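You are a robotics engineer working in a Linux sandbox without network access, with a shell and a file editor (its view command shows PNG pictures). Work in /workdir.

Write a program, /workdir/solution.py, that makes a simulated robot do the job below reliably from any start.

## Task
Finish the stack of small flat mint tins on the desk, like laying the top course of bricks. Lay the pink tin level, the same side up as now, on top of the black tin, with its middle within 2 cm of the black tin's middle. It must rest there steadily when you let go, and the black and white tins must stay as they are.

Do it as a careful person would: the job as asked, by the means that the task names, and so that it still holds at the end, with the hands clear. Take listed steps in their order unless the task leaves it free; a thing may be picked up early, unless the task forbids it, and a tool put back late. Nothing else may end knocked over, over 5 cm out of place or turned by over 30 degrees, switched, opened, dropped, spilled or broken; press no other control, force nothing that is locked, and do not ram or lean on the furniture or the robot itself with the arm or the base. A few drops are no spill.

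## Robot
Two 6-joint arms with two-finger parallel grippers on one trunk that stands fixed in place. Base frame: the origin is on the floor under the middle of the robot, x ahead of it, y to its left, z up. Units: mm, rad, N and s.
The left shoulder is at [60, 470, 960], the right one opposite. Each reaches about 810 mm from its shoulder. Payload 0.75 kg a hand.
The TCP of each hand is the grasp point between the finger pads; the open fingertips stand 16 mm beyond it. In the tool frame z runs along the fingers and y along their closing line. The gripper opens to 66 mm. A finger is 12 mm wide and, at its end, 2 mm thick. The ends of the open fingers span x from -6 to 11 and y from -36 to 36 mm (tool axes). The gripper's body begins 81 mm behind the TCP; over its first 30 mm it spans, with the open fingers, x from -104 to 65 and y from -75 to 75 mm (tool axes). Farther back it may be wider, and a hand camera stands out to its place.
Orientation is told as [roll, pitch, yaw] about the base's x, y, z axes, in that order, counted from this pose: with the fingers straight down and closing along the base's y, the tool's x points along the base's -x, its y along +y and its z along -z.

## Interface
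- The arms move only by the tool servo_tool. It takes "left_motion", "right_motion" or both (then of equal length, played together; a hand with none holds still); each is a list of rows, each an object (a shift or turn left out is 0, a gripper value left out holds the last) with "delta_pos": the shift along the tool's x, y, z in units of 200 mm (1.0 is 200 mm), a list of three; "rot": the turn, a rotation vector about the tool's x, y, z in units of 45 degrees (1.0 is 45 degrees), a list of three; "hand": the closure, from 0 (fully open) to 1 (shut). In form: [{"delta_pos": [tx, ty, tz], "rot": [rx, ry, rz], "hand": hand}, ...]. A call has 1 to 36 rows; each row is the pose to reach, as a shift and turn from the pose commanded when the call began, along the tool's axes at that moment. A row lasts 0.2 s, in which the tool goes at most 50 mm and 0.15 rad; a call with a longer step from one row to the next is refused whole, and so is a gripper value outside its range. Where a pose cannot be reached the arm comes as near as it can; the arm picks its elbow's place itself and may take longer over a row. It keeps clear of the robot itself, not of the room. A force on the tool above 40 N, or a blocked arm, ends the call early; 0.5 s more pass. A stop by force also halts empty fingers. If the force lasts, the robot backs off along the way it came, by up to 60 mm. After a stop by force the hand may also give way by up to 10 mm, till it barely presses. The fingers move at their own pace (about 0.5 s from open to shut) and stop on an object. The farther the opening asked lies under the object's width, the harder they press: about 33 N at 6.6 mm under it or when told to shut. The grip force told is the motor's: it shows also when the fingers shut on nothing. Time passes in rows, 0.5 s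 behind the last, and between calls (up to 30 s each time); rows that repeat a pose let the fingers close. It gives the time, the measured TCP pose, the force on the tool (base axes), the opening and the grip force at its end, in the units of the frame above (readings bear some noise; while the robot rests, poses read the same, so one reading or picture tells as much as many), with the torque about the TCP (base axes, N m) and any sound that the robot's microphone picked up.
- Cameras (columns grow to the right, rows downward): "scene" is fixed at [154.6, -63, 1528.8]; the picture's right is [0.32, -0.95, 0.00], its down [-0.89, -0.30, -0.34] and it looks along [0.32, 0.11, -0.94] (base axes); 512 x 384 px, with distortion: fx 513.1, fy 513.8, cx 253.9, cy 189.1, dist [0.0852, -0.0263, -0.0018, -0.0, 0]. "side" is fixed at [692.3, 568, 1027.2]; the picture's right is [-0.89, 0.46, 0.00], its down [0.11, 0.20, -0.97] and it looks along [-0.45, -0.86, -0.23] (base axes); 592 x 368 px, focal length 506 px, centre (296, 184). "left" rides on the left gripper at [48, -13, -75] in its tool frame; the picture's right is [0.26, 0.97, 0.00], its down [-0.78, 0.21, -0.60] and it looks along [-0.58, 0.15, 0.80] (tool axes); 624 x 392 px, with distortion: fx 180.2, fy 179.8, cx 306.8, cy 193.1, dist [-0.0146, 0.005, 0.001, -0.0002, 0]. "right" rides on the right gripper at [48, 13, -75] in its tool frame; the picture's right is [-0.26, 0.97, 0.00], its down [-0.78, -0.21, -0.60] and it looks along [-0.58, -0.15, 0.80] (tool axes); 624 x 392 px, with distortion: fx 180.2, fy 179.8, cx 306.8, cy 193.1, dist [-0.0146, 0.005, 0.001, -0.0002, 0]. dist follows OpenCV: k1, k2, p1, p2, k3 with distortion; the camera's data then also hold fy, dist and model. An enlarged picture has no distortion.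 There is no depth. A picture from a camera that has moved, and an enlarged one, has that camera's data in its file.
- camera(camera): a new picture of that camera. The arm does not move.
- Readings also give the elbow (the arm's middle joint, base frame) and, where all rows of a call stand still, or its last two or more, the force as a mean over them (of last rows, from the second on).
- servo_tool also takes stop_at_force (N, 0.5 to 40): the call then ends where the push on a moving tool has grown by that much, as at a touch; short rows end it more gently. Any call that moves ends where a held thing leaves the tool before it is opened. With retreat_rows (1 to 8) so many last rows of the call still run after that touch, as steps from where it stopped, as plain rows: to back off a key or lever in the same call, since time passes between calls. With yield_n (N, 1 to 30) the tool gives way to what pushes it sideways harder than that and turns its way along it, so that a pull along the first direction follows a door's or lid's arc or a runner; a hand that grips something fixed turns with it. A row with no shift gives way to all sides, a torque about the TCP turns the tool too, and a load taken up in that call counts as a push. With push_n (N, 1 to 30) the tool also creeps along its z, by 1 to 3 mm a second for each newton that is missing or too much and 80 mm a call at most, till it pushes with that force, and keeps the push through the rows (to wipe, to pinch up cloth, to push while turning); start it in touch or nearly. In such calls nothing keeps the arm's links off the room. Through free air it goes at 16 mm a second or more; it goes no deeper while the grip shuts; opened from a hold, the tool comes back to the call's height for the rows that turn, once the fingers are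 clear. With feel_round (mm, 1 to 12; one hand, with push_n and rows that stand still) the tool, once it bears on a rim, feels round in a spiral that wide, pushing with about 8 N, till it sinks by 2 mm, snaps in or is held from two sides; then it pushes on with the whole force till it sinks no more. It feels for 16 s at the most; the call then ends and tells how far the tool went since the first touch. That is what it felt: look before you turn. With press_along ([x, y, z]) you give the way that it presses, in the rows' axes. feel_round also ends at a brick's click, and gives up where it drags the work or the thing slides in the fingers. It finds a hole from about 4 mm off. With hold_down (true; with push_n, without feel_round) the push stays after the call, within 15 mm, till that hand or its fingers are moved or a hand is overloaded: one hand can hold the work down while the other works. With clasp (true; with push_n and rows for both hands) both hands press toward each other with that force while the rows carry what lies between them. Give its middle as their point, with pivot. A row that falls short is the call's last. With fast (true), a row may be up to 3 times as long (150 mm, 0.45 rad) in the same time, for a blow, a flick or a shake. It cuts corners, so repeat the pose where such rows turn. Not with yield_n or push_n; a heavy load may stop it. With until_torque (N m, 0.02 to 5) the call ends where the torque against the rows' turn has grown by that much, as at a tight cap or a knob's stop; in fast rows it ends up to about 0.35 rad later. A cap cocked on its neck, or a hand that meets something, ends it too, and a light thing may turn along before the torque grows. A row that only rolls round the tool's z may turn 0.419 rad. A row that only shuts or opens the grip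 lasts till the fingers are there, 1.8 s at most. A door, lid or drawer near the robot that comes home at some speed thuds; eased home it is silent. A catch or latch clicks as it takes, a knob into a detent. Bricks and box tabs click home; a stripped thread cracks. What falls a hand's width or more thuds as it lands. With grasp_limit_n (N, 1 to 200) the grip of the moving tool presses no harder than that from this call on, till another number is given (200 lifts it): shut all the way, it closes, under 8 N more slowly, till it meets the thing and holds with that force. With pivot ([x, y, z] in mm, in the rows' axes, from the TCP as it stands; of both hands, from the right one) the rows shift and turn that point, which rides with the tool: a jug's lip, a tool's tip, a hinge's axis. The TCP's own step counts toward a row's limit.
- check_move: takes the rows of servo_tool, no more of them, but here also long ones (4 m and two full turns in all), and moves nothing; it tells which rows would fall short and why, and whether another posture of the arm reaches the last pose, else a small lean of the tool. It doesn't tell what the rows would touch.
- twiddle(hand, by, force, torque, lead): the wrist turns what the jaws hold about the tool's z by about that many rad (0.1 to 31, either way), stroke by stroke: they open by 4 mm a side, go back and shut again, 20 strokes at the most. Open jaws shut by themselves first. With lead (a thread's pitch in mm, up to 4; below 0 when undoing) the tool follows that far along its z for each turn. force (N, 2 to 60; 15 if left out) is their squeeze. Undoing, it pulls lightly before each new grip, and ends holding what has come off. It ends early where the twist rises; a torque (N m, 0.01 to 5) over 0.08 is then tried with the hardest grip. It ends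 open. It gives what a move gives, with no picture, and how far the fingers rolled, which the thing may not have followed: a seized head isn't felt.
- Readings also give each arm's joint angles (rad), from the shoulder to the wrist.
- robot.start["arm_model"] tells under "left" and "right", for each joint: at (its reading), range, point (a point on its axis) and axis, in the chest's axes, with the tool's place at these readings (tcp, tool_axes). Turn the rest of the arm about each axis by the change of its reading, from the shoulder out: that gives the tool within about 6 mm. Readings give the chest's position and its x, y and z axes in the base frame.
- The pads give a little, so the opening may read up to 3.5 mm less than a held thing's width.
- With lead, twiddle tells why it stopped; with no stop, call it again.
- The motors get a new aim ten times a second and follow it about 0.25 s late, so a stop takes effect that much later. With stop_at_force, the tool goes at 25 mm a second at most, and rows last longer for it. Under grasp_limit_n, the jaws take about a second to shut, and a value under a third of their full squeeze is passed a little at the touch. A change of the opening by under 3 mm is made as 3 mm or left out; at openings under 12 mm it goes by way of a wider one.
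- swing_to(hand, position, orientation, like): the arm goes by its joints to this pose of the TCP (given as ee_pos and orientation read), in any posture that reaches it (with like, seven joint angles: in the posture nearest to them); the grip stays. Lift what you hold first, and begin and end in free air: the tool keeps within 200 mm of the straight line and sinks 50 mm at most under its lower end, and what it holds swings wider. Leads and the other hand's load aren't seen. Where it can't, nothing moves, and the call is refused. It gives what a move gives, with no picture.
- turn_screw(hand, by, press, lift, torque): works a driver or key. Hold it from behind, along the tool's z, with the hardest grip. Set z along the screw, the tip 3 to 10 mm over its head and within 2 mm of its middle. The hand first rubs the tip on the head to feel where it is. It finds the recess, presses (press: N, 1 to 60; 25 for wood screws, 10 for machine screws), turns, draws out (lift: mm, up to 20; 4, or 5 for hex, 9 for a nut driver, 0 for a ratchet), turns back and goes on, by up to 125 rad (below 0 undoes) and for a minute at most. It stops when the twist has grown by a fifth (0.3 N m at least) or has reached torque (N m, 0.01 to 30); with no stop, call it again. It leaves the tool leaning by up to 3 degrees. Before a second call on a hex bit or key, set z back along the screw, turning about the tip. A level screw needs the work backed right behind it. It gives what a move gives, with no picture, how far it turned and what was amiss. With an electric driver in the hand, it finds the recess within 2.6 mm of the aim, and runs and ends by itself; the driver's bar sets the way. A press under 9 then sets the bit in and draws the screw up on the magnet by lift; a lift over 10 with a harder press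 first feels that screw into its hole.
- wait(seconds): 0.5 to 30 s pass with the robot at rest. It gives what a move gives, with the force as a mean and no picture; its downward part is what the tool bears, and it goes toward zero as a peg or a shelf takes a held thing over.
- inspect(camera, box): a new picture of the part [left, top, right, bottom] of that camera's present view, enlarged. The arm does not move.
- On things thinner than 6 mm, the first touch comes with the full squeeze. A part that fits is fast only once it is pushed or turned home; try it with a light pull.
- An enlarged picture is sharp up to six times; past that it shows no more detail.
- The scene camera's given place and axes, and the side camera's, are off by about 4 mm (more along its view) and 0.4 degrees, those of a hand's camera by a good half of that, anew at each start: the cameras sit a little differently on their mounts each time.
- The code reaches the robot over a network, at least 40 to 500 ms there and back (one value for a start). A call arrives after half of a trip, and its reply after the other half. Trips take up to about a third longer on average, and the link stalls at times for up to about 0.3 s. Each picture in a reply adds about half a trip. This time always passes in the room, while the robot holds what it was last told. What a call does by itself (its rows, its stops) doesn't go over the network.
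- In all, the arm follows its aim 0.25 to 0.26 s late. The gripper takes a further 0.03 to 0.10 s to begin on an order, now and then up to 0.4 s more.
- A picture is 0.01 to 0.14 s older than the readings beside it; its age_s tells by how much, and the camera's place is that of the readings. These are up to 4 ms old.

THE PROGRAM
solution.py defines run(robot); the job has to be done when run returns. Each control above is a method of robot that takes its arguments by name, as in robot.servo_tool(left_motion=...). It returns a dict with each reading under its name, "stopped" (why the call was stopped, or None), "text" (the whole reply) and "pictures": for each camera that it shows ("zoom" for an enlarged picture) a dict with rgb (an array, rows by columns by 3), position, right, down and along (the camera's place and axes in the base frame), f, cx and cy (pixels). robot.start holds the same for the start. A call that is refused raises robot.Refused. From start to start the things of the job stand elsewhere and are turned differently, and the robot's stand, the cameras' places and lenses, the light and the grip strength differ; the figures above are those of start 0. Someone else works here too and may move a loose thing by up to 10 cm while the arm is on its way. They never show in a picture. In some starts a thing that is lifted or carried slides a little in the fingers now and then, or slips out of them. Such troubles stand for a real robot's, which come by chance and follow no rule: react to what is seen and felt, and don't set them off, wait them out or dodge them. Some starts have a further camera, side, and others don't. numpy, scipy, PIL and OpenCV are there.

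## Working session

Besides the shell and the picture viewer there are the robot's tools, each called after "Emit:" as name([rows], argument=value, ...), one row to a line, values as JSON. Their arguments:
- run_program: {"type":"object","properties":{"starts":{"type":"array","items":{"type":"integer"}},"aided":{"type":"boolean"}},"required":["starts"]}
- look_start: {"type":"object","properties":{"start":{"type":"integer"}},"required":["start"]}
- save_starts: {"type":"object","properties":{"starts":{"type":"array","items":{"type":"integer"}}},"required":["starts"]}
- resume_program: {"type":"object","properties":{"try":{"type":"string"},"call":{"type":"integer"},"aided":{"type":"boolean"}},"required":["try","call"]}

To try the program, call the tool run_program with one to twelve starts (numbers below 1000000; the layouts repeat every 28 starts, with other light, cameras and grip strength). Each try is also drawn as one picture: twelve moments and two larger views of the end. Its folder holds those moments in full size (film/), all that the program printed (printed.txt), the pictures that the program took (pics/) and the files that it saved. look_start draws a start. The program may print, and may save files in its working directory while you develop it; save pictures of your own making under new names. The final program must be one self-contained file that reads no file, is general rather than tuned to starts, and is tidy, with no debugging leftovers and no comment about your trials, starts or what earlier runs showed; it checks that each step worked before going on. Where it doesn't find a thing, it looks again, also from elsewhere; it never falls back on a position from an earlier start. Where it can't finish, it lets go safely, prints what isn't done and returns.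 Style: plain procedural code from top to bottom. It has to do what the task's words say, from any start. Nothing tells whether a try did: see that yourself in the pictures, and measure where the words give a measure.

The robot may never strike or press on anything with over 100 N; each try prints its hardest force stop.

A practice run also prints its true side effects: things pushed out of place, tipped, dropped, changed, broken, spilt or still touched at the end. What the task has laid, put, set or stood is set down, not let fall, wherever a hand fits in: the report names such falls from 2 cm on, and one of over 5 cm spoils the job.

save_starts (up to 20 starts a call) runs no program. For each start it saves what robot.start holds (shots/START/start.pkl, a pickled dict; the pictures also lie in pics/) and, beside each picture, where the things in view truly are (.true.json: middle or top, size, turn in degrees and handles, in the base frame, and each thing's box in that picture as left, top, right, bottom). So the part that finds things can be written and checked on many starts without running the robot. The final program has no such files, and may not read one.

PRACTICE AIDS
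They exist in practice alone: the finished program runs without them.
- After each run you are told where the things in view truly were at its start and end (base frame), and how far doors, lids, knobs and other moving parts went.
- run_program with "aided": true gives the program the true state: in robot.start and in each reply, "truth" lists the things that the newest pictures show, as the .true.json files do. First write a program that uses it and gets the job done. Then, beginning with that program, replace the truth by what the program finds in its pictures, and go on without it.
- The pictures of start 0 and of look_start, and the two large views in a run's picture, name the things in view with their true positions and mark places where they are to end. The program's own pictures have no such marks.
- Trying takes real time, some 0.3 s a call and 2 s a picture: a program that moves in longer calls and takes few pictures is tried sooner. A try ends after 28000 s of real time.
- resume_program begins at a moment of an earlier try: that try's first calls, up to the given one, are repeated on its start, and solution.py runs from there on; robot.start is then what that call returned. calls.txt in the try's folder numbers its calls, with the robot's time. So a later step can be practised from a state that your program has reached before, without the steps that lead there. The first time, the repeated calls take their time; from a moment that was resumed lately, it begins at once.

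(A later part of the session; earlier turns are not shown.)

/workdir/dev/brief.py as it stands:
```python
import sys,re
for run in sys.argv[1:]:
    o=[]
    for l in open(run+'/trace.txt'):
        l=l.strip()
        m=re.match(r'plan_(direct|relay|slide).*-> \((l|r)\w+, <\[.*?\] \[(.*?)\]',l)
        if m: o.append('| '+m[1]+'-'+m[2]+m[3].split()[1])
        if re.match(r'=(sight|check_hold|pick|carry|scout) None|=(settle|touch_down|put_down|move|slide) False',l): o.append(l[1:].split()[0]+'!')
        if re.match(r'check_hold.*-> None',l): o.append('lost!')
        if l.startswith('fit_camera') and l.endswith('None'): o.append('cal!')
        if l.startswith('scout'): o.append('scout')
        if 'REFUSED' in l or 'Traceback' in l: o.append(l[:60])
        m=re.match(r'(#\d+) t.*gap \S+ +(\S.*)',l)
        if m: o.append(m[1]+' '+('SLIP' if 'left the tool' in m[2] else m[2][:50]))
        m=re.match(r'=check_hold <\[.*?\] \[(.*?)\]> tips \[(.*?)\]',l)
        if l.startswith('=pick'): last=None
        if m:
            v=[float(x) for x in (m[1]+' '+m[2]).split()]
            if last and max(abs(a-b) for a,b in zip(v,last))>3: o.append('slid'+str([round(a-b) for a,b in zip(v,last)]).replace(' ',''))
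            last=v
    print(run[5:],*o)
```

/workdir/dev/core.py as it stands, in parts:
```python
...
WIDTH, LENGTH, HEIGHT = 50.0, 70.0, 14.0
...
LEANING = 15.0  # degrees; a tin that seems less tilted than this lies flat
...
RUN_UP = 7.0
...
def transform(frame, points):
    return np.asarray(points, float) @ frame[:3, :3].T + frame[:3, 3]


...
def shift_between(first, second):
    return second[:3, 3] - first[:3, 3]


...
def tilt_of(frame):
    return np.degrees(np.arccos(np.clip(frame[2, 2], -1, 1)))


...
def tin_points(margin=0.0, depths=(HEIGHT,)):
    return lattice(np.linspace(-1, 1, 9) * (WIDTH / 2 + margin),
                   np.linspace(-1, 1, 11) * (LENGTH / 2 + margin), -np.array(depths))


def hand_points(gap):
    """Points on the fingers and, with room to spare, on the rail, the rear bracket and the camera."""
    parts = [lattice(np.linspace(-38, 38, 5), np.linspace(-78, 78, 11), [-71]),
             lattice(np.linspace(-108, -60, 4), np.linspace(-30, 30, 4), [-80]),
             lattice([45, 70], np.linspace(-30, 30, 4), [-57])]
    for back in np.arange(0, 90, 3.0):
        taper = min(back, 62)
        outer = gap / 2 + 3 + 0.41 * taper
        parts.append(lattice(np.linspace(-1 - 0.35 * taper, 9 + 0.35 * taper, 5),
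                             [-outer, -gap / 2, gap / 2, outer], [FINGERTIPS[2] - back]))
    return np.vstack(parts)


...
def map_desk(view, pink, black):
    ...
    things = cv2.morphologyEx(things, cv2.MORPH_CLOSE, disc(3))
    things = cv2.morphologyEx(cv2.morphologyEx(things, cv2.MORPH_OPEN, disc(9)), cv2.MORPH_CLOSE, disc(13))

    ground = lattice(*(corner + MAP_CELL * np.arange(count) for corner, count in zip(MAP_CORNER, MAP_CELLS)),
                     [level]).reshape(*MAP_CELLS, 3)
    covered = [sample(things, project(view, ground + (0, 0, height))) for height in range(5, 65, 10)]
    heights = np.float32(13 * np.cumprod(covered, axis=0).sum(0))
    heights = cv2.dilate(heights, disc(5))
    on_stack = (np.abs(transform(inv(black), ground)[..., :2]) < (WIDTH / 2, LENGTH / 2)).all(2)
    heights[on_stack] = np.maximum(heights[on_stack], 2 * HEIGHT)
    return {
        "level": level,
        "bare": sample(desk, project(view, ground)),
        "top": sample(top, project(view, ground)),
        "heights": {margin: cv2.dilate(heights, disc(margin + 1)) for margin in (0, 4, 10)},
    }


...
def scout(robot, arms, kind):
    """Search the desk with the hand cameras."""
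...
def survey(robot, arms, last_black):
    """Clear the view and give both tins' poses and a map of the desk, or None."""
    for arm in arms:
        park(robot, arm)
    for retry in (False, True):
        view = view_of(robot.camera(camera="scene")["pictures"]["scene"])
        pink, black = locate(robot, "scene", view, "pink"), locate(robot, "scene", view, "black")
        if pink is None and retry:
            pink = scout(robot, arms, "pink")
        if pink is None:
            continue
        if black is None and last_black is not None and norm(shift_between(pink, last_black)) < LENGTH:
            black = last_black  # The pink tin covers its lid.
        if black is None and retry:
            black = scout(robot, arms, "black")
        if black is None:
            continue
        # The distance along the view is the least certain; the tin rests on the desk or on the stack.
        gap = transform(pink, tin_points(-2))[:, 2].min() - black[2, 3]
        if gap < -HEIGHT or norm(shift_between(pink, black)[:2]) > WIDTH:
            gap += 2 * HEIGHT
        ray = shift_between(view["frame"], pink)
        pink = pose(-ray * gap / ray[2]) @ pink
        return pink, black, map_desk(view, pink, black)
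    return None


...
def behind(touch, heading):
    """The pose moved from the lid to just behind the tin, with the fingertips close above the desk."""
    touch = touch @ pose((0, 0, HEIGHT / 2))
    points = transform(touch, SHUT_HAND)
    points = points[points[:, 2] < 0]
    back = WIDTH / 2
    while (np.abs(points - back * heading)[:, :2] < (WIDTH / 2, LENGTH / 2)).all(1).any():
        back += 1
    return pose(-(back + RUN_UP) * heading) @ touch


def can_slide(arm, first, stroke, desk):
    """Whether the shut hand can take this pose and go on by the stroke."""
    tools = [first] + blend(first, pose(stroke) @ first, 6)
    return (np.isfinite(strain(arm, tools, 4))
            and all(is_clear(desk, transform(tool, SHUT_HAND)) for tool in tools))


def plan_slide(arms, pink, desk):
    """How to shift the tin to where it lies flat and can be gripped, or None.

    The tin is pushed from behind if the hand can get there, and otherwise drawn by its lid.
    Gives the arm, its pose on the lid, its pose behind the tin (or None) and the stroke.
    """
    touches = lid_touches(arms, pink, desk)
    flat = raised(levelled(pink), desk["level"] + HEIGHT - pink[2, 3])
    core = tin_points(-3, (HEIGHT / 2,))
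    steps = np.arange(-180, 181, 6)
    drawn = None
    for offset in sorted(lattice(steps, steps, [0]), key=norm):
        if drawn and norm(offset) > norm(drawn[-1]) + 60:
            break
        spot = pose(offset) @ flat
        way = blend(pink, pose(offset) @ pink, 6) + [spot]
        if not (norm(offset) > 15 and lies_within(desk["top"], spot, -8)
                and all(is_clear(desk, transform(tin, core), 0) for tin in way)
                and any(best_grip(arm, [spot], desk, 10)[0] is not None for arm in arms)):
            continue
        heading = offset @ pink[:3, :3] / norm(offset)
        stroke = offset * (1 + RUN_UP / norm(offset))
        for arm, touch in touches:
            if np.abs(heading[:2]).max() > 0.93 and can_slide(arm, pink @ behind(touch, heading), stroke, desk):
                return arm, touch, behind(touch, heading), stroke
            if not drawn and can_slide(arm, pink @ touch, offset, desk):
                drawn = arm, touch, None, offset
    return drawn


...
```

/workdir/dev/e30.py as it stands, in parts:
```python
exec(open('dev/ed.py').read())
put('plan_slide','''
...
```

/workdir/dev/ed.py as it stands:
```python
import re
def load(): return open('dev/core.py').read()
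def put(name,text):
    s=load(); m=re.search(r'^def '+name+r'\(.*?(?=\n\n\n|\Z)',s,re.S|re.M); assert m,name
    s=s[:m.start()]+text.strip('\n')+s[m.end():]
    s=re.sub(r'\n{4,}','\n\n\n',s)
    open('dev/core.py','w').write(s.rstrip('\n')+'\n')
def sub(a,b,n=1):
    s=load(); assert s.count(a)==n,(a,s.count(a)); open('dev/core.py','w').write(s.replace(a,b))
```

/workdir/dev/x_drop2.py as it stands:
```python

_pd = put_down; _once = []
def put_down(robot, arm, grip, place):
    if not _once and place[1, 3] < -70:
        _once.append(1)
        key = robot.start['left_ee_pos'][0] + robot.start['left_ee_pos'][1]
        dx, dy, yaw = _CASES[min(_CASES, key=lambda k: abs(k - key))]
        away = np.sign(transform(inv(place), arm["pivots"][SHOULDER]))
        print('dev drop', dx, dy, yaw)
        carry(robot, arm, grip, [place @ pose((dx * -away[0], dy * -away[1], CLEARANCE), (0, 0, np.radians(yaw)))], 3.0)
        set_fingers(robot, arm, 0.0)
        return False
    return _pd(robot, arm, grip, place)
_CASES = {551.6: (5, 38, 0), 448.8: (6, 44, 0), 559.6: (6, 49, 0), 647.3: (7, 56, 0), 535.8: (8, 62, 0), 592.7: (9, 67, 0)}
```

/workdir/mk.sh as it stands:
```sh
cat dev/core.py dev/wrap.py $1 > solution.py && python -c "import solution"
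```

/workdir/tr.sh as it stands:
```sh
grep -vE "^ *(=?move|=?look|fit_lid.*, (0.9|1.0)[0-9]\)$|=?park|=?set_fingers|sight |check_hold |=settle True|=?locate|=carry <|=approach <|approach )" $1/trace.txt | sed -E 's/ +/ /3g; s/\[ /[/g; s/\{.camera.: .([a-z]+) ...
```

Emit:
run_program(starts=[0,2,3,4,7,8], aided=true)

```text
start 0: the program ran to its end; ended at 116 s after 73 calls; force stops 0; side effects: none; picture: runs/019_start0/film.png
truly, at the start (base frame, mm): mint tin middle [454.0, 42.0, 732.0], turned 180.0 degrees; mint tin middle [480.0, -90.0, 746.0], turned 180.0 degrees; mint tin middle [480.0, -90.0, 732.0], turned 180.0 degrees; portable speaker volume dial middle [640.0, -19.0, 796.0], turned to 0.0 degrees (shut 0.0, open 180.0); computer mouse middle [680.0, 250.0, 746.0], turned -160.0 degrees; mouse mat middle [690.0, 220.0, 726.0], turned -176.0 degrees; portable speaker middle [680.0, -15.0, 754.0], turned -175.0 degrees; portable speaker power button middle [740.0, -10.0, 786.0], slid to -0.0 (shut 0.0, open 2.0)
truly, at the end (base frame, mm): mint tin middle [479.0, -92.0, 760.0], turned 178.0 degrees; mint tin middle [480.0, -92.0, 746.0], turned 178.0 degrees; bottle cap middle [490.0, 650.0, 876.0], turned 180.0 degrees; hair clip jaw middle [401.0, 610.0, 732.0], turned to -0.0 degrees (shut 0.0, open 30.0); hair clip middle [400.0, 610.0, 728.0], turned -150.0 degrees; drinking bottle middle [490.0, 650.0, 806.0], turned 180.0 degrees; takeaway cup middle [410.0, 770.0, 805.0], turned 180.0 degrees; mint tin middle [479.0, -91.0, 732.0], turned 180.0 degrees
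truly, parts that move: portable speaker volume dial turns from 0 (shut) to 180 (open) degrees: 0 at the start, 0 to 0 on the way, 0 at the end; portable speaker power button slides from 0 (shut) to 2 (open) mm: -0 at the start, -0 to -0 on the way, -0 at the end; hair clip jaw turns from 0 (shut) to 30 (open) degrees: -0 at the start, -0 to -0 on the way, -0 at the end
dev drop 5 38 0
Done: the pink tin lies on the black tin.

start 2: the program ran to its end; ended at 251 s after 145 calls; force stops 1, the hardest at 40 N; side effects: none; picture: runs/019_start2/film.png
truly, at the start (base frame, mm): mint tin middle [431.0, 94.0, 732.0], turned 180.0 degrees; mint tin middle [530.0, -90.0, 746.0], turned 180.0 degrees; mint tin middle [530.0, -90.0, 732.0], turned 180.0 degrees; portable speaker volume dial middle [690.0, -19.0, 796.0], turned to 0.0 degrees (shut 0.0, open 180.0)
truly, at the end (base frame, mm): mint tin middle [531.0, -89.0, 760.0], turned 179.0 degrees; mint tin middle [530.0, -89.0, 746.0], turned 179.0 degrees; hair clip jaw middle [451.0, 610.0, 732.0], turned to -0.0 degrees (shut 0.0, open 30.0); hair clip middle [450.0, 610.0, 728.0], turned -150.0 degrees; drinking bottle middle [540.0, 650.0, 806.0], turned 180.0 degrees; cup lid middle [460.0, 770.0, 894.0], turned 180.0 degrees; takeaway cup middle [460.0, 770.0, 805.0], turned 180.0 degrees
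truly, parts that move: portable speaker volume dial turns from 0 (shut) to 180 (open) degrees: 0 at the start, 0 to 0 on the way, 0 at the end; hair clip jaw turns from 0 (shut) to 30 (open) degrees: -0 at the start, -0 to -0 on the way, -0 at the end; portable speaker power button slides from 0 (shut) to 2 (open) mm: -0 at the start, -0 to -0 on the way, -0 at the end
dev drop 6 44 0
Done: the pink tin lies on the black tin.

start 3: the program ran to its end; ended at 265 s after 141 calls; force stops 0; side effects: none; picture: runs/019_start3/film.png
truly, at the start (base frame, mm): mint tin middle [480.0, 97.0, 732.0], turned 180.0 degrees; mint tin middle [480.0, -90.0, 746.0], turned 180.0 degrees; mint tin middle [480.0, -90.0, 732.0], turned 180.0 degrees; portable speaker volume dial middle [640.0, -19.0, 796.0], turned to 0.0 degrees (shut 0.0, open 180.0); computer mouse middle [680.0, 250.0, 746.0], turned -160.0 degrees; mouse mat middle [690.0, 220.0, 726.0], turned -176.0 degrees; portable speaker middle [680.0, -15.0, 754.0], turned -175.0 degrees
truly, at the end (base frame, mm): mint tin middle [477.0, -149.0, 760.0], turned 178.0 degrees; mint tin middle [477.0, -145.0, 746.0], turned 178.0 degrees; bottle cap middle [490.0, 650.0, 876.0], turned 180.0 degrees; hair clip jaw middle [401.0, 610.0, 732.0], turned to -0.0 degrees (shut 0.0, open 30.0); hair clip middle [400.0, 610.0, 728.0], turned -150.0 degrees; drinking bottle middle [490.0, 650.0, 806.0], turned 180.0 degrees; mint tin middle [479.0, -120.0, 732.0], turned 179.0 degrees; takeaway cup middle [410.0, 770.0, 805.0], turned 180.0 degrees
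truly, parts that move: portable speaker volume dial turns from 0 (shut) to 180 (open) degrees: 0 at the start, 0 to 0 on the way, 0 at the end; hair clip jaw turns from 0 (shut) to 30 (open) degrees: -0 at the start, -0 to -0 on the way, -0 at the end; portable speaker power button slides from 0 (shut) to 2 (open) mm: -0 at the start, -0 to -0 on the way, -0 at the end
dev drop 6 49 0
Done: the pink tin lies on the black tin.

start 4: the program ran to its end; ended at 228 s after 135 calls; force stops 0; side effects: none; picture: runs/019_start4/film.png
truly, at the start (base frame, mm): mint tin middle [485.0, 129.0, 732.0], turned 180.0 degrees; mint tin middle [480.0, -90.0, 746.0], turned 180.0 degrees; mint tin middle [480.0, -90.0, 732.0], turned 180.0 degrees; computer mouse middle [680.0, 250.0, 746.0], turned -160.0 degrees; portable speaker volume dial middle [640.0, -19.0, 796.0], turned to 0.0 degrees (shut 0.0, open 180.0); mouse mat middle [690.0, 220.0, 726.0], turned -176.0 degrees; portable speaker middle [680.0, -15.0, 754.0], turned -175.0 degrees; portable speaker power button middle [740.0, -10.0, 786.0], slid to -0.0 (shut 0.0, open 2.0); laptop lid middle [736.0, 510.0, 859.0], turned to -0.0 degrees (shut 0.0, open 115.0); laptop middle [737.0, 510.0, 848.0], turned -90.0 degrees; laptop stand middle [729.0, 510.0, 789.0], turned -90.0 degrees; bottle cap middle [490.0, 650.0, 876.0], turned 180.0 degrees
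truly, at the end (base frame, mm): mint tin middle [480.0, -91.0, 760.0], turned 180.0 degrees; mint tin middle [480.0, -90.0, 746.0], turned 180.0 degrees; bottle cap middle [490.0, 650.0, 876.0], turned 180.0 degrees; hair clip jaw middle [401.0, 610.0, 732.0], turned to -0.0 degrees (shut 0.0, open 30.0); hair clip middle [400.0, 610.0, 728.0], turned -150.0 degrees; drinking bottle middle [490.0, 650.0, 806.0], turned 180.0 degrees; takeaway cup middle [410.0, 770.0, 805.0], turned 180.0 degrees; mint tin middle [480.0, -90.0, 732.0], turned 180.0 degrees
truly, parts that move: portable speaker volume dial turns from 0 (shut) to 180 (open) degrees: 0 at the start, 0 to 0 on the way, 0 at the end; portable speaker power button slides from 0 (shut) to 2 (open) mm: -0 at the start, -0 to -0 on the way, -0 at the end; laptop lid turns from 0 (shut) to 115 (open) degrees: -0 at the start, -0 to -0 on the way, -0 at the end; hair clip jaw turns from 0 (shut) to 30 (open) degrees: -0 at the start, -0 to -0 on the way, -0 at the end
dev drop 7 56 0
Done: the pink tin lies on the black tin.

start 7: the program ran to its end; ended at 223 s after 141 calls; force stops 0; side effects: none; picture: runs/019_start7/film.png
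truly, at the start (base frame, mm): mint tin middle [546.0, 137.0, 732.0], turned 180.0 degrees; mint tin middle [530.0, -90.0, 746.0], turned 180.0 degrees; mint tin middle [530.0, -90.0, 732.0], turned 180.0 degrees; portable speaker volume dial middle [690.0, -19.0, 796.0], turned to 0.0 degrees (shut 0.0, open 180.0); computer mouse middle [730.0, 250.0, 746.0], turned -160.0 degrees; mouse mat middle [740.0, 220.0, 726.0], turned -176.0 degrees; portable speaker middle [730.0, -15.0, 754.0], turned -175.0 degrees
truly, at the end (base frame, mm): mint tin middle [526.0, -92.0, 760.0], turned -179.0 degrees; mint tin middle [530.0, -91.0, 746.0], turned -180.0 degrees; hair clip jaw middle [451.0, 610.0, 732.0], turned to -0.0 degrees (shut 0.0, open 30.0); hair clip middle [450.0, 610.0, 728.0], turned -150.0 degrees; drinking bottle middle [540.0, 650.0, 806.0], turned 180.0 degrees; cup lid middle [460.0, 770.0, 894.0], turned 180.0 degrees
truly, parts that move: portable speaker volume dial turns from 0 (shut) to 180 (open) degrees: 0 at the start, 0 to 0 on the way, 0 at the end; hair clip jaw turns from 0 (shut) to 30 (open) degrees: -0 at the start, -0 to -0 on the way, -0 at the end; portable speaker power button slides from 0 (shut) to 2 (open) mm: -0 at the start, -0 to -0 on the way, -0 at the end; laptop lid turns from 0 (shut) to 115 (open) degrees: -0 at the start, -0 to -0 on the way, -0 at the end
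dev drop 8 62 0
Done: the pink tin lies on the black tin.

start 8: the program ran to its end; ended at 253 s after 138 calls; force stops 0; side effects: none; picture: runs/019_start8/film.png
truly, at the start (base frame, mm): mint tin middle [536.0, 39.0, 732.0], turned -180.0 degrees; mint tin middle [530.0, -90.0, 746.0], turned -180.0 degrees; mint tin middle [530.0, -90.0, 732.0], turned -180.0 degrees; portable speaker volume dial middle [690.0, -18.0, 796.0], turned to 0.0 degrees (shut 0.0, open 180.0); computer mouse middle [730.0, 250.0, 746.0], turned -160.0 degrees; mouse mat middle [740.0, 220.0, 726.0], turned -176.0 degrees; portable speaker middle [730.0, -15.0, 754.0], turned -175.0 degrees
truly, at the end (base frame, mm): mint tin middle [530.0, -92.0, 760.0], turned 179.0 degrees; mint tin middle [531.0, -90.0, 746.0], turned -180.0 degrees; bottle cap middle [540.0, 650.0, 876.0], turned 180.0 degrees; hair clip jaw middle [451.0, 610.0, 732.0], turned to -0.0 degrees (shut 0.0, open 30.0); hair clip middle [450.0, 610.0, 728.0], turned -150.0 degrees; drinking bottle middle [540.0, 650.0, 806.0], turned 180.0 degrees; cup lid middle [460.0, 770.0, 894.0], turned 180.0 degrees; takeaway cup middle [460.0, 770.0, 805.0], turned 180.0 degrees
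truly, parts that move: portable speaker volume dial turns from 0 (shut) to 180 (open) degrees: 0 at the start, 0 to 0 on the way, 0 at the end; hair clip jaw turns from 0 (shut) to 30 (open) degrees: -0 at the start, -0 to -0 on the way, -0 at the end; portable speaker power button slides from 0 (shut) to 2 (open) mm: -0 at the start, -0 to -0 on the way, -0 at the end
dev drop 9 67 0
Done: the pink tin lies on the black tin.
```

```bash
cd /workdir && python dev/brief.py runs/019_*; sh tr.sh runs/019_start3 210 | grep -v fit_lid | awk '/=put_down False/{f=1} f' | head -90; grep -h stopped runs/019_start2/trace.txt | cut -c1-260
```

```text
019_start0 | direct-r30. | direct-r45.
019_start2 | direct-r35. | relay-r65. sight! sight! pick! | slide-l22.7 #54 stopped in row 4 (left hand): the force on the too | relay-l35. #77 SLIP move! settle! carry! | direct-r35. #101 SLIP move! settle! carry! | direct-r35. slid[-1,2,-1,0,0,5] slid[1,1,1,0,0,3]
019_start3 | relay-l15. | direct-r25. | direct-r55. slid[1,-34,1,0,1,-3] sight! slid[-3,-4,-2,0,1,-2] | direct-r15. sight!
019_start4 | relay-l20. | direct-r25. | direct-r45. pick! | direct-r55.
019_start7 | relay-l20. slid[1,-4,0,0,0,0] | direct-r35. | relay-l20. | direct-r35.
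019_start8 | relay-l30. | direct-r35. | relay-l25. slid[2,0,0,0,2,6] slid[-3,3,-1,0,0,-1] | direct-r35. slid[1,1,0,0,0,3]
    #54 t100.3 l rows 13 at [590.8, 13.6, 751.3] [-28.1  22.1  83.2] F [-26.1, 20.8, 5.2] gap 0.0/0.0 stopped in row 4 (left hand): the force on the tool passed its limit at 40 N (the readings are from after the stop); the commanded pose is now the measured on
        #77 t143.7 l rows 11 at [481.1, 17.1, 772.7] [ 0.5 34.5 90. ] F [-5.4, 4.0, -1.0] gap 0.0/23.7 stopped in row 6 (left hand): the held thing left the tool; the commanded pose is now the measured one 
        #101 t182.6 r rows 8 at [518.6, -21.5, 789.0] [  0.7  34.6 -87.5] F [10.3, 6.8, -0.3] gap 0.0/24.5 stopped in row 7 (right hand): the held thing left the tool; the commanded pose is now the measured one 
```

```bash
cd /workdir && sh tr.sh runs/019_start3 210 | grep -v fit_lid | awk '/=transfer False/{f=1} f' | head -100
```

```text
=transfer False
survey  (left, right) <[479.4 -90.1 752.4] [0. 0. 179.8]>
      #61 t115.5 r rows 12 at [479.9, -49.3, 879.1] [4.3 23.6 -81. ] F [-3.2, -2.2, -9.7] gap 66.0/0.1 
      #62 t120.9 r rows 23 at [297.6, -399.5, 1004.5] [0.5 -2.6 7.6] F [13.2, 4.5, 3.2] gap 66.0/0.1 
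  #63 camera scene [([483.0, -38.0, 750.0], 179.0), ([479.0, -91.0, 746.0], 179.0)]
    #64 inspect scene [([483.0, -38.0, 750.0], 179.0), ([479.0, -91.0, 746.0], 179.0)]
    #65 inspect scene [([483.0, -38.0, 750.0], 179.0), ([479.0, -91.0, 746.0], 179.0)]
=survey (<[481.1 -34.2 742.5] [31.5 -1.9 179. ]>, <[476.2 -94.4 740.6] [33.1 -10.7 178. ]>, {})
plan_direct (left, right) <[481.1 -34.2 742.5] [31.5 -1.9 179. ]> <[476.2 -94.4 754.6] [33.1 -10.7 178. ]> {} -> (right, <[0. 14.5 3.1] [-0. 55. 90.]>) [0.0s]
transfer  right <[0. 14.5 3.1] [-0. 55. 90.]> <[481.1 -34.2 742.5] [31.5 -1.9 179. ]> <[476.2 -94.4 754.6] [33.1 -10.7 178. ]> {} <[476.2 -94.4 740.6] [33.1 -10.7 178. ]>
  plan_route <[481.1 -34.2 742.5] [31.5 -1.9 179. ]> <[463.6 -18.5 728. ] [33.1 -10.7 178. ]> <[0. 14.5 3.1] [-0. 55. 90.]> {} -> (<[481.1 -34.2 759.5] [31.5 -1.9 179. ]>, <[463.6 -18.5 759.5] [31.5 -1.9 179. ]
  pick  right <[481.1 -34.2 742.5] [31.5 -1.9 179. ]> <[0. 14.5 3.1] [-0. 55. 90.]> {}
      calibrate  right {} -> None
        #66 t130.5 r rows 23 at [480.3, -47.5, 878.9] [-0.4 21.5 -83.6] F [-22.0, -18.9, -2.6] gap 66.0/0.0 
        #67 t133.1 r rows 9 at [481.8, -44.5, 829.1] [0.6 22.3 -83.5] F [5.5, 3.9, 6.4] gap 66.0/0.0 
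          #68 inspect right [([483.0, -38.0, 750.0], 179.0), ([479.0, -91.0, 746.0], 179.0)]
      =sight <[479.6 -32.3 750.8] [31.5 -1.9 179. ]> skew [-0.4 2.9 7.7] tips [0.4 36.4 54.3]
        #69 t135.9 r rows 7 at [479.6, -44.1, 794.3] [0.4 20.7 -83.6] F [-18.4, -17.1, 4.8] gap 66.0/0.1 
          #70 inspect right [([483.0, -38.0, 750.0], 179.0), ([479.0, -91.0, 746.0], 179.0)]
      =sight <[480. -32.8 750.9] [31.5 -1.9 179. ]> skew [-0.7 2.6 7.5] tips [1.5 17.7 24. ]
      #71 t138.6 r rows 7 at [480.9, -43.1, 784.5] [0.9 21.1 -83.6] F [3.6, 2.3, 5.2] gap 66.0/0.1 
        #72 inspect right [([483.0, -38.0, 750.0], 179.0), ([479.0, -91.0, 746.0], 179.0)]
    =sight <[479.8 -32.4 751.3] [31.5 -1.9 179. ]> skew [-0.7 2.7 7.4] tips [0.1 11.7 16.2]
      #73 t141.8 r rows 9 at [480.4, -41.9, 763.2] [0.9 21.3 -83.7] F [-2.6, -3.7, 5.2] gap 66.0/0.1 
        #74 inspect right [([483.0, -38.0, 750.0], 179.0), ([479.0, -91.0, 746.0], 179.0)]
    =sight <[479.8 -32.8 751. ] [31.5 -1.9 179. ]> skew [-0.2 2.7 7.7] tips [-0.8 -0.4 -1.6]
      #75 t144.1 r rows 5 at [479.9, -42.6, 762.8] [0.8 21. -83.6] F [13.9, 11.4, -6.0] gap 66.0/0.0 
        #76 inspect right [([483.0, -38.0, 750.0], 179.0), ([479.0, -91.0, 746.0], 179.0)]
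    =sight <[479.9 -32.6 751. ] [31.5 -1.9 179. ]> skew [-0.4 2.7 7.7] tips [-0.1 0.2 -2.6]
      #77 t146.4 r rows 4 at [479.5, -43.3, 762.4] [0.8 20.9 -83.3] F [15.6, 12.3, -0.3] gap 49.0/24.7 
      #78 t148.1 r rows 4 at [479.5, -43.3, 762.4] [0.8 20.9 -83.3] F [15.9, 13.3, -0.5] gap 49.0/25.4 
  =pick <[479.9 -32.6 751. ] [31.5 -1.9 179. ]>
  carry  right <[0. 14.5 3.1] [-0. 55. 90.]> (<[479.9 -32.6 768. ] [31.5 -1.9 179. ]>, <[462.4 -16.8 768. ] [31.5 -1.9 179. ]>, <[462.4 -16.8 736.5] [33.1 -10.7 178. ]>) 7.00
    settle  right <[480. -43.4 778.2] [-2.1 23.5 -91.9]> 12.00 7.00
        #79 t150.1 r rows 6 at [477.3, -44.4, 771.9] [0.2 20.5 -83.4] F [0.8, 0.7, -8.3] gap 49.0/25.2 
        #80 t151.9 r rows 5 at [480.5, -44.7, 776.7] [0.3 20.5 -83.7] F [-4.0, -2.1, -9.4] gap 49.0/25.4 
        #81 inspect right [([483.0, -39.0, 764.0], 179.0), ([478.0, -92.0, 746.0], 179.0)]
    =check_hold <[-0.3 15.1 4.6] [-1.6 54.5 89.4]> tips [-0.1 0.6 -2.7] tin <[479.5 -34.1 764.5] [31.4 -1.1 178.8]>
    settle  right <[462.9 -27.3 779.8] [-3.3 23. -92.2]> 12.00 7.00
        #82 t154.7 r rows 7 at [465.0, -28.1, 782.5] [-0.2 20.8 -83.9] F [-5.3, -5.0, -7.7] gap 49.0/24.8 
        #83 inspect right [([468.0, -22.0, 769.0], 179.0), ([478.0, -92.0, 746.0], 179.0)]
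    =check_hold <[-0.3 14.9 4.2] [-2.3 54.8 89.1]> tips [0.1 0.4 -3. ] tin <[465.5 -18.1 770.7] [31.6 -1. 178.6]>
    settle  right <[464.5 -27.2 747.9] [-13.3 21.2 -96.7]> 12.00 7.00
        #84 t157.5 r rows 7 at [468.0, -23.4, 758.8] [-10.1 21. -88.1] F [-23.9, -21.2, 10.7] gap 49.0/25.2 
        #85 t159.3 r rows 5 at [465.6, -27.4, 746.8] [-10.2 20.2 -87.9] F [-8.7, -9.0, 8.8] gap 49.0/24.6 
        #86 inspect right [([466.0, -18.0, 737.0], 179.0), ([478.0, -92.0, 746.0], 179.0)]
    =check_hold <[-0.4 9.1 7.9] [-0.9 20.8 90.2]> tips [-0.1 1.1 -6.2] tin <[464.4 -17.9 739. ] [-1. -11.2 177.6]>
      #87 inspect right [([466.0, -18.0, 737.0], 179.0), ([478.0, -92.0, 746.0], 179.0)]
  =sight None
  put_down  right <[-0.4 9.1 7.9] [-0.9 20.8 90.2]> <[475. -92.8 763.1] [33.1 -10.7 178. ]>
    carry  right <[-0.4 9.1 7.9] [-0.9 20.8 90.2]> (<[475. -92.8 780.1] [33.1 -10.7 178. ]>) 4.00
      settle  right <[477.4 -96.2 791.4] [-11.9 -12.1 -89.5]> 12.00 4.00
          #88 t165.1 r rows 12 at [472.4, -97.0, 786.8] [-6.8 -8.1 -81.7] F [16.9, 14.2, -8.3] gap 49.0/25.6 
          #89 t167.1 r rows 6 at [474.0, -99.0, 790.6] [-7. -8.1 -82.1] F [15.1, 14.6, -5.5] gap 49.0/25.7 
          #90 t169.3 r rows 7 at [475.9, -98.0, 792.7] [-6.5 -7.9 -82.1] F [-27.2, -24.3, 2.1] gap 49.0/25.0 
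          #91 inspect right [([473.0, -96.0, 775.0], -179.0), ([479.0, -141.0, 746.0], 179.0)]
      =check_hold <[-0.7 9. 6.2] [-4.3 17.1 88.2]> tips [0.3 1.9 -8.3] tin <[474.8 -91.9 783.4] [23. -1.4 -178.6]>
    settle  right <[477.4 -97. 781.9] [-14.5 -16.1 -90.6]> 3.00 3.00
        #92 t172.5 r rows 9 at [475.9, -98.2, 783.0] [-5.8 -8.4 -83.8] F [-22.4, -20.5, 1.6] gap 49.0/25.4 
      #93 t174.9 r rows 8 at [472.9, -99.9, 776.4] [-6.2 -8.6 -83.7] F [13.6, 11.2, 3.4] gap 49.0/24.5 
    touch_down  right 22
      #94 t176.8 r rows 5 at [472.4, -100.4, 776.4] [-6.5 -8.9 -83.7] F [-23.0, -22.0, 4.8] gap 49.0/24.2 
      #95 t178.6 r rows 5 at [472.4, -100.3, 775.8] [-6.4 -8.9 -83.6] F [3.4, 3.3, 6.4] gap 49.0/25.1 
      #96 t180.4 r rows 5 at [472.4, -100.3, 775.4] [-6.4 -8.9 -83.6] F [-3.8, -2.4, 7.4] gap 49.0/25.4 
      #97 t182.2 r rows 5 at [472.0, -99.9, 774.5] [-6.5 -8.9 -83.5] F [-21.7, -19.8, 8.5] gap 49.0/24.8 
    =touch_down True
        #98 inspect right [([469.0, -98.0, 757.0], 179.0), ([477.0, -144.0, 746.0], 178.0)]
    =check_hold <[-0.4 8.9 7.2] [-1.9 18.5 89.8]> tips [0.1 1.4 -7.2] tin <[471.6 -94.7 764.3] [25.5 -3.1 178.2]>
    let_go  right
      #99 t184.5 r rows 4 at [471.5, -100.4, 774.5] [-6.7 -9.1 -83.5] F [6.7, 5.5, 1.9] gap 49.0/24.4 
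        #100 t186.3 r rows 4 at [471.7, -100.2, 774.4] [-6.7 -9.1 -83.5] F [3.8, 4.2, 1.3] gap 66.0/0.0 
        #101 t189.3 r rows 11 at [471.7, -100.1, 800.9] [-6.7 -9. -83.6] F [9.0, 7.5, -8.1] gap 66.0/0.0 
    =let_go None
  =put_down True
=transfer True
survey  (left, right) <[476.2 -94.4 740.6] [33.1 -10.7 178. ]>
      #102 t192.3 r rows 11 at [470.4, -102.7, 878.6] [-4.9 -8. -83.7] F [10.9, 10.7, -4.8] gap 66.0/0.0 
      #103 t197.6 r rows 22 at [299.0, -400.8, 1004.3] [0.9 -4.3 7.5] F [12.2, 5.0, 3.0] gap 66.0/0.1 
  #104 camera scene [([467.0, -70.0, 742.0], 177.0), ([477.0, -145.0, 746.0], 178.0)]
    #105 inspect scene [([467.0, -70.0, 742.0], 177.0), ([477.0, -145.0, 746.0], 178.0)]
    #106 inspect scene [([467.0, -70.0, 742.0], 177.0), ([477.0, -145.0, 746.0], 178.0)]
=survey (<[464.9 -68.9 738.1] [0. 0. 175.8]>, <[476. -145. 752.1] [0. 0. 177.8]>, {})
plan_direct (left, right) <[464.9 -68.9 738.1] [0. 0. 175.8]> <[476. -145. 766.1] [0. 0. 177.8]> {} -> (right, <[0. 6.6 6. ] [0. 15. 90.]>) [0.0s]
transfer  right <[0. 6.6 6. ] [0. 15. 90.]> <[464.9 -68.9 738.1] [0. 0. 175.8]> <[476. -145. 766.1] [0. 0. 177.8]> {} <[476. -145. 752.1] [0. 0. 177.8]>
  plan_route <[464.9 -68.9 738.1] [0. 0. 175.8]> <[469. -65.7 783.1] [0. 0. 177.8]> <[0. 6.6 6. ] [0. 15. 90.]> {} -> (<[464.9 -68.9 762.1] [0. 0. 175.8]>, <[469. -65.7 783.1] [0. 0. 177.8]>) [0.0s]
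  pick  right <[464.9 -68.9 738.1] [0. 0. 175.8]> <[0. 6.6 6. ] [0. 15. 90.]> {}
      calibrate  right {} -> None
        #107 t206.0 r rows 23 at [462.2, -79.0, 869.4] [0.1 11. -86.5] F [-19.7, -17.3, -0.9] gap 66.0/0.0 
        #108 t208.6 r rows 9 at [466.3, -75.0, 821.0] [1.6 12.4 -86.4] F [5.6, 3.9, 6.0] gap 66.0/0.1 
          #109 inspect right [([467.0, -70.0, 742.0], 177.0), ([477.0, -145.0, 746.0], 178.0)]
      =sight <[468.7 -48.9 749.6] [0. 0. 175.8]> skew [-1.5 17.5 7.7] tips [-0.1 15.8 59.1]
        #110 t211.6 r rows 8 at [466.5, -55.8, 789.1] [-0.8 -2.8 -86.1] F [-24.6, -26.1, 0.8] gap 66.0/0.2 
          #111 inspect right [([467.0, -70.0, 742.0], 177.0), ([477.0, -145.0, 746.0], 178.0)]
      =sight <[468. -57.3 747.8] [-0. 0. 175.8]> skew [0.8 16.9 7. ] tips [2.6 -8.6 27. ]
      #112 t214.6 r rows 8 at [468.0, -64.2, 773.1] [1.5 -2.5 -87.7] F [24.2, 26.1, -5.6] gap 66.0/0.1 
        #113 inspect right [([467.0, -70.0, 742.0], 177.0), ([477.0, -145.0, 746.0], 178.0)]
    =sight <[469.1 -62. 749.1] [-0. 0. 175.8]> skew [1.3 17.1 7.7] tips [0.2 -4.5 9.7]
      #114 t217.6 r rows 8 at [468.2, -68.3, 756.9] [2.1 -2.1 -86.8] F [6.8, 6.9, 4.2] gap 66.0/0.0 
        #115 inspect right [([467.0, -70.0, 742.0], 177.0), ([477.0, -145.0, 746.0], 178.0)]
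    =sight <[468.2 -65.3 749.9] [-0. 0. 175.8]> skew [0.8 16.5 8.3] tips [-0.3 -4.2 -7.3]
```

```bash
cd /workdir && sh tr.sh runs/019_start2 230 | grep -v fit_lid | awk '/=transfer False/{f=1} f' | head -62; sh tr.sh runs/019_start4 210 | grep -v fit_lid | awk '/=transfer False/{f=1} f' | sed -n 7,45p
```

```text
=transfer False
survey  (left, right) <[529.1 -84.3 741.5] [0. 0. 179.9]>
      #27 t45.6 r rows 12 at [536.3, -58.7, 880.1] [2.2 34.7 -86.5] F [17.9, 11.0, -3.4] gap 65.8/0.1 
      #28 t51.0 r rows 24 at [296.6, -398.6, 1003.2] [1.3 -2.9 2.8] F [12.4, 4.4, 3.5] gap 65.8/0.0 
  #29 camera scene [([542.0, -37.0, 750.0], 180.0), ([530.0, -90.0, 746.0], 180.0)]
    #30 inspect scene [([542.0, -37.0, 750.0], 180.0), ([530.0, -90.0, 746.0], 180.0)]
    #31 inspect scene [([542.0, -37.0, 750.0], 180.0), ([530.0, -90.0, 746.0], 180.0)]
=survey (<[541.9 -26.5 735.6] [31.9 -0.4 179.3]>, <[529.1 -84.4 734.1] [0. 0. 179.5]>, {})
plan_direct (left, right) <[541.9 -26.5 735.6] [31.9 -0.4 179.3]> <[529.1 -84.4 748.1] [0. 0. 179.5]> {} -> None [0.0s]
plan_relay (left, right) <[541.9 -26.5 735.6] [31.9 -0.4 179.3]> <[529.1 -84.4 748.1] [0. 0. 179.5]> {} -> (right, <[0. 15.6 1.2] [-0. 65. 90.]>, <[457.1 11.6 735.6] [31.9 -0.4 179.3]>) [0.1s]
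transfer  right <[0. 15.6 1.2] [-0. 65. 90.]> <[541.9 -26.5 735.6] [31.9 -0.4 179.3]> <[457.1 11.6 735.6] [31.9 -0.4 179.3]> {}
  plan_route <[541.9 -26.5 735.6] [31.9 -0.4 179.3]> <[457.1 11.6 759.6] [31.9 -0.4 179.3]> <[0. 15.6 1.2] [-0. 65. 90.]> {} -> (<[541.9 -26.5 752.6] [31.9 -0.4 179.3]>, <[520.7 11.6 752.6] [31.9 -0.4 179.3]>, <[457.1 11.6 759.6] 
  pick  right <[541.9 -26.5 735.6] [31.9 -0.4 179.3]> <[0. 15.6 1.2] [-0. 65. 90.]> {}
      calibrate  right {} -> None
        #32 t59.1 r rows 25 at [542.0, -41.9, 866.1] [-0.2 30.7 -88.4] F [-29.4, -20.3, -0.5] gap 65.8/0.1 
        #33 t61.3 r rows 8 at [543.5, -38.8, 820.4] [1.6 31.6 -87.5] F [10.6, 5.2, 3.8] gap 65.8/0.0 
          #34 inspect right [([555.0, 15.0, 732.0], -180.0), ([530.0, -90.0, 746.0], 180.0)]
      =sight None
        #35 t63.9 r rows 6 at [541.1, -37.6, 800.1] [1.8 31.7 -87.3] F [7.8, 4.5, 4.7] gap 65.8/0.1 
          #36 inspect right [([555.0, 15.0, 732.0], -180.0), ([530.0, -90.0, 746.0], 180.0)]
      =sight None
    =approach None
  =pick None
=transfer False
survey  (left, right) <[529.1 -84.4 734.1] [0. 0. 179.5]>
      #37 t67.6 r rows 11 at [538.2, -38.0, 875.7] [1.2 31.6 -87.4] F [-5.3, -1.8, -9.5] gap 65.8/0.1 
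      #38 t73.2 r rows 25 at [298.7, -401.5, 1004.6] [1.5 -3.2 2.7] F [12.1, 4.8, 2.4] gap 65.8/0.1 
  #39 camera scene [([555.0, 15.0, 732.0], -180.0), ([530.0, -90.0, 746.0], 180.0)]
    #40 inspect scene [([555.0, 15.0, 732.0], -180.0), ([530.0, -90.0, 746.0], 180.0)]
    #41 inspect scene [([555.0, 15.0, 732.0], -180.0), ([530.0, -90.0, 746.0], 180.0)]
=survey (<[554.5  20.4 727.2] [0. 0. 180.]>, <[529. -84.3 741.2] [0. 0. 179.5]>, {})
plan_direct (left, right) <[554.5 20.4 727.2] [0. 0. 180.]> <[529. -84.3 755.2] [0. 0. 179.5]> {} -> None [0.0s]
plan_relay (left, right) <[554.5 20.4 727.2] [0. 0. 180.]> <[529. -84.3 755.2] [0. 0. 179.5]> {} -> None [0.0s]
plan_slide (left, right) <[554.5 20.4 727.2] [0. 0. 180.]> {} -> (left, <[6.6 -8.5 12.1] [-27.4 22.7 -95.6]>, <[-39.4 -5.8 6.4] [-27.4 22.7 -95.6]>, [-25. 0. 0.]) [0.0s]
slide  left <[6.6 -8.5 12.1] [-27.4 22.7 -95.6]> <[-39.4 -5.8 6.4] [-27.4 22.7 -95.6]> [-25. 0. 0.] <[554.5 20.4 727.2] [0. 0. 180.]> {}
    calibrate  left {}
        #42 t80.5 l rows 25 at [538.6, 95.4, 777.7] [1.2 33.9 91. ] F [-18.9, 11.0, 5.1] gap 66.0/0.2 
      #43 inspect left [([555.0, 15.0, 732.0], -180.0), ([530.0, -90.0, 746.0], 180.0)]
      fit_camera_mount {} 66.00 -> <[50.1 -11.3 -75.4] [-36.4 -0.1 75.2]>
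    =calibrate None
      #44 t83.2 l rows 10 at [547.4, 29.0, 873.4] [-27.3 22.5 84.7] F [-0.9, 2.0, -7.7] gap 66.0/0.1 
      #45 t85.6 l rows 9 at [551.0, 28.5, 819.4] [-27.8 23. 83.8] F [3.6, -4.0, 5.4] gap 66.0/0.1 
        #46 inspect left [([555.0, 15.0, 732.0], -180.0), ([530.0, -90.0, 746.0], 180.0)]
    =sight <[554.5 10. 740.6] [0. 0. 180.]> skew [-0. 0. -0.6] tips [-3.6 -10. 66.5]
      #47 t87.8 l rows 7 at [547.3, 19.4, 786.2] [-27.5 22. 84.2] F [-17.8, 17.6, 4.8] gap 66.0/0.0 
        #48 inspect left [([555.0, 15.0, 732.0], -180.0), ([530.0, -90.0, 746.0], 180.0)]
    =sight <[555. 9.3 742.1] [0. 0. 180.]> skew [-0.1 0.3 -1. ] tips [0.3 -1.6 33.3]
    #49 t89.8 l rows 4 at [547.0, 18.3, 786.4] [-27.5 22.1 84. ] F [-18.4, 17.2, 5.0] gap 0.0/26.4 
    #50 t92.3 l rows 10 at [592.5, 14.4, 785.9] [-27.8 21.9 83.7] F [-28.9, 23.4, 4.2] gap 0.0/25.8 
  settle  left <[594.4 15.1 762.5] [-27.4 22.7 84.4]> 5.00 3.00
      #51 t94.7 l rows 9 at [593.5, 14.6, 763.4] [-27.8 22.1 83.6] F [-18.7, 14.3, 6.6] gap 0.0/25.6 
  settle  left <[594.4 15.1 748.5] [-27.4 22.7 84.4]> 3.00 2.50
      #52 t97.3 l rows 10 at [595.0, 16.8, 747.2] [-27.5 21.9 83.7] F [-26.2, 21.8, 7.8] gap 0.0/25.2 
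      #53 t99.1 l rows 6 at [593.6, 16.1, 746.9] [-27.5 21.6 83.6] F [4.7, -3.8, -4.5] gap 0.0/25.9 
    #54 t100.3 l rows 13 at [590.8, 13.6, 751.3] [-28.1 22.1 83.2] F [-26.1, 20.8, 5.2] gap 0.0/0.0 stopped in row 4 (left hand): the force on the tool passed its limit at 40 N (the readings are from after the stop); the commanded
    #55 t104.7 l rows 19 at [571.6, 19.4, 743.1] [-27.7 21.6 83.8] F [26.0, -20.8, -6.1] gap 0.0/0.1 
=slide True
survey  (left, right) <[529. -84.3 741.2] [0. 0. 179.5]>
      #56 t108.5 l rows 16 at [567.7, 18.9, 868.6] [-26.5 20.9 84.1] F [-3.4, 3.9, -9.4] gap 0.0/0.2 
      #57 t114.5 l rows 27 at [297.2, 400.9, 1005.8] [-1.9 -2.1 -1. ] F [10.9, -5.0, 3.3] gap 0.0/0.0 
      #58 t117.1 l rows 4 at [297.3, 400.9, 1005.8] [-1.8 -2.1 -1. ] F [2.4, 1.8, 0.7] gap 65.8/0.1 
  #59 camera scene [([534.0, 16.0, 732.0], -177.0), ([530.0, -90.0, 746.0], 180.0)]
    #76 inspect scene [([488.0, -31.0, 748.0], -177.0), ([480.0, -91.0, 746.0], -180.0)]
=survey (<[487.5 -21.8 749.1] [27.2 -2.1 -176.9]>, <[479.4 -85.5 748.7] [0. 0. -179.6]>, {})
plan_direct (left, right) <[487.5 -21.8 749.1] [27.2 -2.1 -176.9]> <[479.4 -85.5 762.7] [0. 0. -179.6]> {} -> (right, <[0. 13.1 4.6] [-0. 45. 90.]>) [0.0s]
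transfer  right <[0. 13.1 4.6] [-0. 45. 90.]> <[487.5 -21.8 749.1] [27.2 -2.1 -176.9]> <[479.4 -85.5 762.7] [0. 0. -179.6]> {} <[479.4 -85.5 748.7] [0. 0. -179.6]>
  plan_route <[487.5 -21.8 749.1] [27.2 -2.1 -176.9]> <[468.8 -6.6 779.7] [0. 0. -179.6]> <[0. 13.1 4.6] [-0. 45. 90.]> {} -> (<[487.5 -21.8 766.1] [27.2 -2.1 -176.9]>, <[487.5 -6.6 766.1] [27.2 -2.1 -176.9]>, 
  pick  right <[487.5 -21.8 749.1] [27.2 -2.1 -176.9]> <[0. 13.1 4.6] [-0. 45. 90.]> {}
      calibrate  right {} -> None
        #77 t135.5 r rows 24 at [488.8, -34.2, 883.4] [0.2 14.4 -81.6] F [-28.0, -25.7, -4.1] gap 65.7/0.1 
        #78 t138.2 r rows 10 at [486.8, -31.0, 832.2] [1. 15.5 -80.9] F [2.6, 1.4, 6.0] gap 65.7/0.1 
          #79 inspect right [([488.0, -31.0, 748.0], -177.0), ([480.0, -91.0, 746.0], -180.0)]
      =sight <[487.7 -25. 748.8] [27.2 -2.1 -176.9]> skew [1.4 2.6 4.3] tips [4.8 30. 62.3]
        #80 t140.8 r rows 8 at [487.6, -35.4, 794.5] [0.2 15.1 -83.4] F [-0.5, 0.4, 5.0] gap 65.7/0.1 
          #81 inspect right [([488.0, -31.0, 748.0], -177.0), ([480.0, -91.0, 746.0], -180.0)]
      =sight <[486.7 -25.3 748.6] [27.2 -2.1 -176.9]> skew [1.9 2.7 4.7] tips [1.4 17. 26.2]
      #82 t143.2 r rows 7 at [489.3, -35.2, 782.5] [1.5 15.4 -82.7] F [6.6, 4.5, 5.7] gap 65.7/0.0 
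        #83 inspect right [([488.0, -31.0, 748.0], -177.0), ([480.0, -91.0, 746.0], -180.0)]
    =sight <[486.9 -24.8 749.5] [27.2 -2.1 -176.9]> skew [1.6 2.6 4.9] tips [-1.3 11.5 15.4]
      #84 t146.0 r rows 9 at [487.2, -34.6, 757.5] [1.2 15. -82.5] F [-12.2, -12.3, 5.6] gap 65.7/0.0 
        #85 inspect right [([488.0, -31.0, 748.0], -177.0), ([480.0, -91.0, 746.0], -180.0)]
    =sight <[485.7 -24. 749.8] [27.2 -2.1 -176.9]> skew [2.5 2.4 5.2] tips [0. -0.5 -7. ]
      #86 t148.1 r rows 5 at [486.3, -34.2, 754.7] [1.3 15.3 -82.2] F [27.1, 23.6, -8.0] gap 65.7/0.0 
        #87 inspect right [([488.0, -31.0, 748.0], -177.0), ([480.0, -91.0, 746.0], -180.0)]
    =sight <[485.9 -24. 749.5] [27.2 -2.1 -176.9]> skew [2.4 2.4 5.4] tips [0.8 -2.2 -9.1]
      #88 t150.1 r rows 5 at [486.3, -34.8, 755.9] [1.3 15.1 -82.1] F [7.2, 5.7, -9.7] gap 65.7/0.1 
        #89 inspect right [([488.0, -31.0, 748.0], -177.0), ([480.0, -91.0, 746.0], -180.0)]
    =sight <[485.9 -24.1 749.7] [27.2 -2.1 -176.9]> skew [2.1 2.4 5.2] tips [0.5 -1. -8.3]
      #90 t152.1 r rows 5 at [487.5, -33.7, 762.6] [1.7 15.4 -82. ] F [21.7, 19.3, -9.8] gap 65.7/0.1 
        #91 inspect right [([488.0, -31.0, 748.0], -177.0), ([480.0, -91.0, 746.0], -180.0)]
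    =sight <[486.6 -24.8 749.5] [27.2 -2.1 -176.9]> skew [2.2 2.5 5.2] tips [-0.8 1.2 -1.7]
  =pick None
=transfer False
survey  (left, right) <[479.4 -85.5 748.7] [0. 0. -179.6]>
      #92 t155.9 r rows 14 at [487.5, -34.4, 879.0] [1.5 15.5 -82. ] F [-3.1, -3.0, -9.1] gap 65.7/0.0 
      #93 t161.4 r rows 24 at [296.8, -400.0, 1004.3] [3.7 -4. 4.8] F [13.8, 4.9, 1.7] gap 65.7/0.0 
  #94 camera scene [([488.0, -31.0, 748.0], -177.0), ([480.0, -91.0, 746.0], -180.0)]
    #95 inspect scene [([488.0, -31.0, 748.0], -177.0), ([480.0, -91.0, 746.0], -180.0)]
    #96 inspect scene [([488.0, -31.0, 748.0], -177.0), ([480.0, -91.0, 746.0], -180.0)]
=survey (<[487.5 -21.8 749.1] [27.2 -2.2 -176.9]>, <[479.4 -85.5 748.6] [0. 0. -179.6]>, {})
plan_direct (left, right) <[487.5 -21.8 749.1] [27.2 -2.2 -176.9]> <[479.4 -85.5 762.6] [0. 0. -179.6]> {} -> (right, <[0. 14.5 3.1] [-0. 55. 90.]>) [0.0s]
```

```bash
cd /workdir && export OMP_NUM_THREADS=1 && cat > dev/e31.py <<'EOF'
exec(open('dev/ed.py').read())
sub('''def hand_points(gap):''','''def within_outline(points):
    """Which of these points, given in a tin's frame, lie over or under its lid."""
    return (np.abs(points[..., :2]) < (WIDTH / 2, LENGTH / 2)).all(-1)


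def overlaps(first, second):
    return within_outline(transform(inv(second) @ first, tin_points(8, (0,)))).any()


def hand_points(gap):''')
sub('''    on_stack = (np.abs(transform(inv(black), ground)[..., :2]) < (WIDTH / 2, LENGTH / 2)).all(2)
''','''    on_stack = within_outline(transform(inv(black), ground))
''')
sub('''    while (np.abs(points - back * heading)[:, :2] < (WIDTH / 2, LENGTH / 2)).all(1).any():''',
'''    while within_outline(points - back * heading).any():''')
sub('''        if black is None and last_black is not None and norm(shift_between(pink, last_black)) < LENGTH:
            black = last_black  # The pink tin covers its lid.
        if black is None and retry:
            black = scout(robot, arms, "black")
        if black is None:
            continue
''','''        if last_black is not None and overlaps(pink, last_black) and (black is None or overlaps(pink, black)):
            black = last_black  # A lid that the pink tin covers, even in part, cannot be measured.
        if black is None and retry:
            black = scout(robot, arms, "black")
        if black is None or tilt_of(black) > LEANING:
            continue
''')
sub('''            if np.abs(heading[:2]).max() > 0.93 and can_slide(arm, pink @ behind(touch, heading), stroke, desk):
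''','''            if square_on and can_slide(arm, pink @ behind(touch, heading), stroke, desk):
''')
sub('''        stroke = offset * (1 + RUN_UP / norm(offset))
''','''        square_on = np.abs(heading[:2]).max() > 0.93
        stroke = offset * (1 + RUN_UP / norm(offset))
''')
EOF
python dev/e31.py && awk 'length>110' dev/core.py; sed -i 's/^_CASES = .*/_CASES = {551.6: (5, 46, 0), 448.8: (6, 41, 0), 559.6: (6, 49, 0), 647.3: (7, 33, 0), 535.8: (8, 44, 0), 592.7: (9, 52, 0)}/' dev/x_drop2.py && sh mk.sh dev/x_drop2.py && tail -1 solution.py
```

```text
_CASES = {551.6: (5, 46, 0), 448.8: (6, 41, 0), 559.6: (6, 49, 0), 647.3: (7, 33, 0), 535.8: (8, 44, 0), 592.7: (9, 52, 0)}
```

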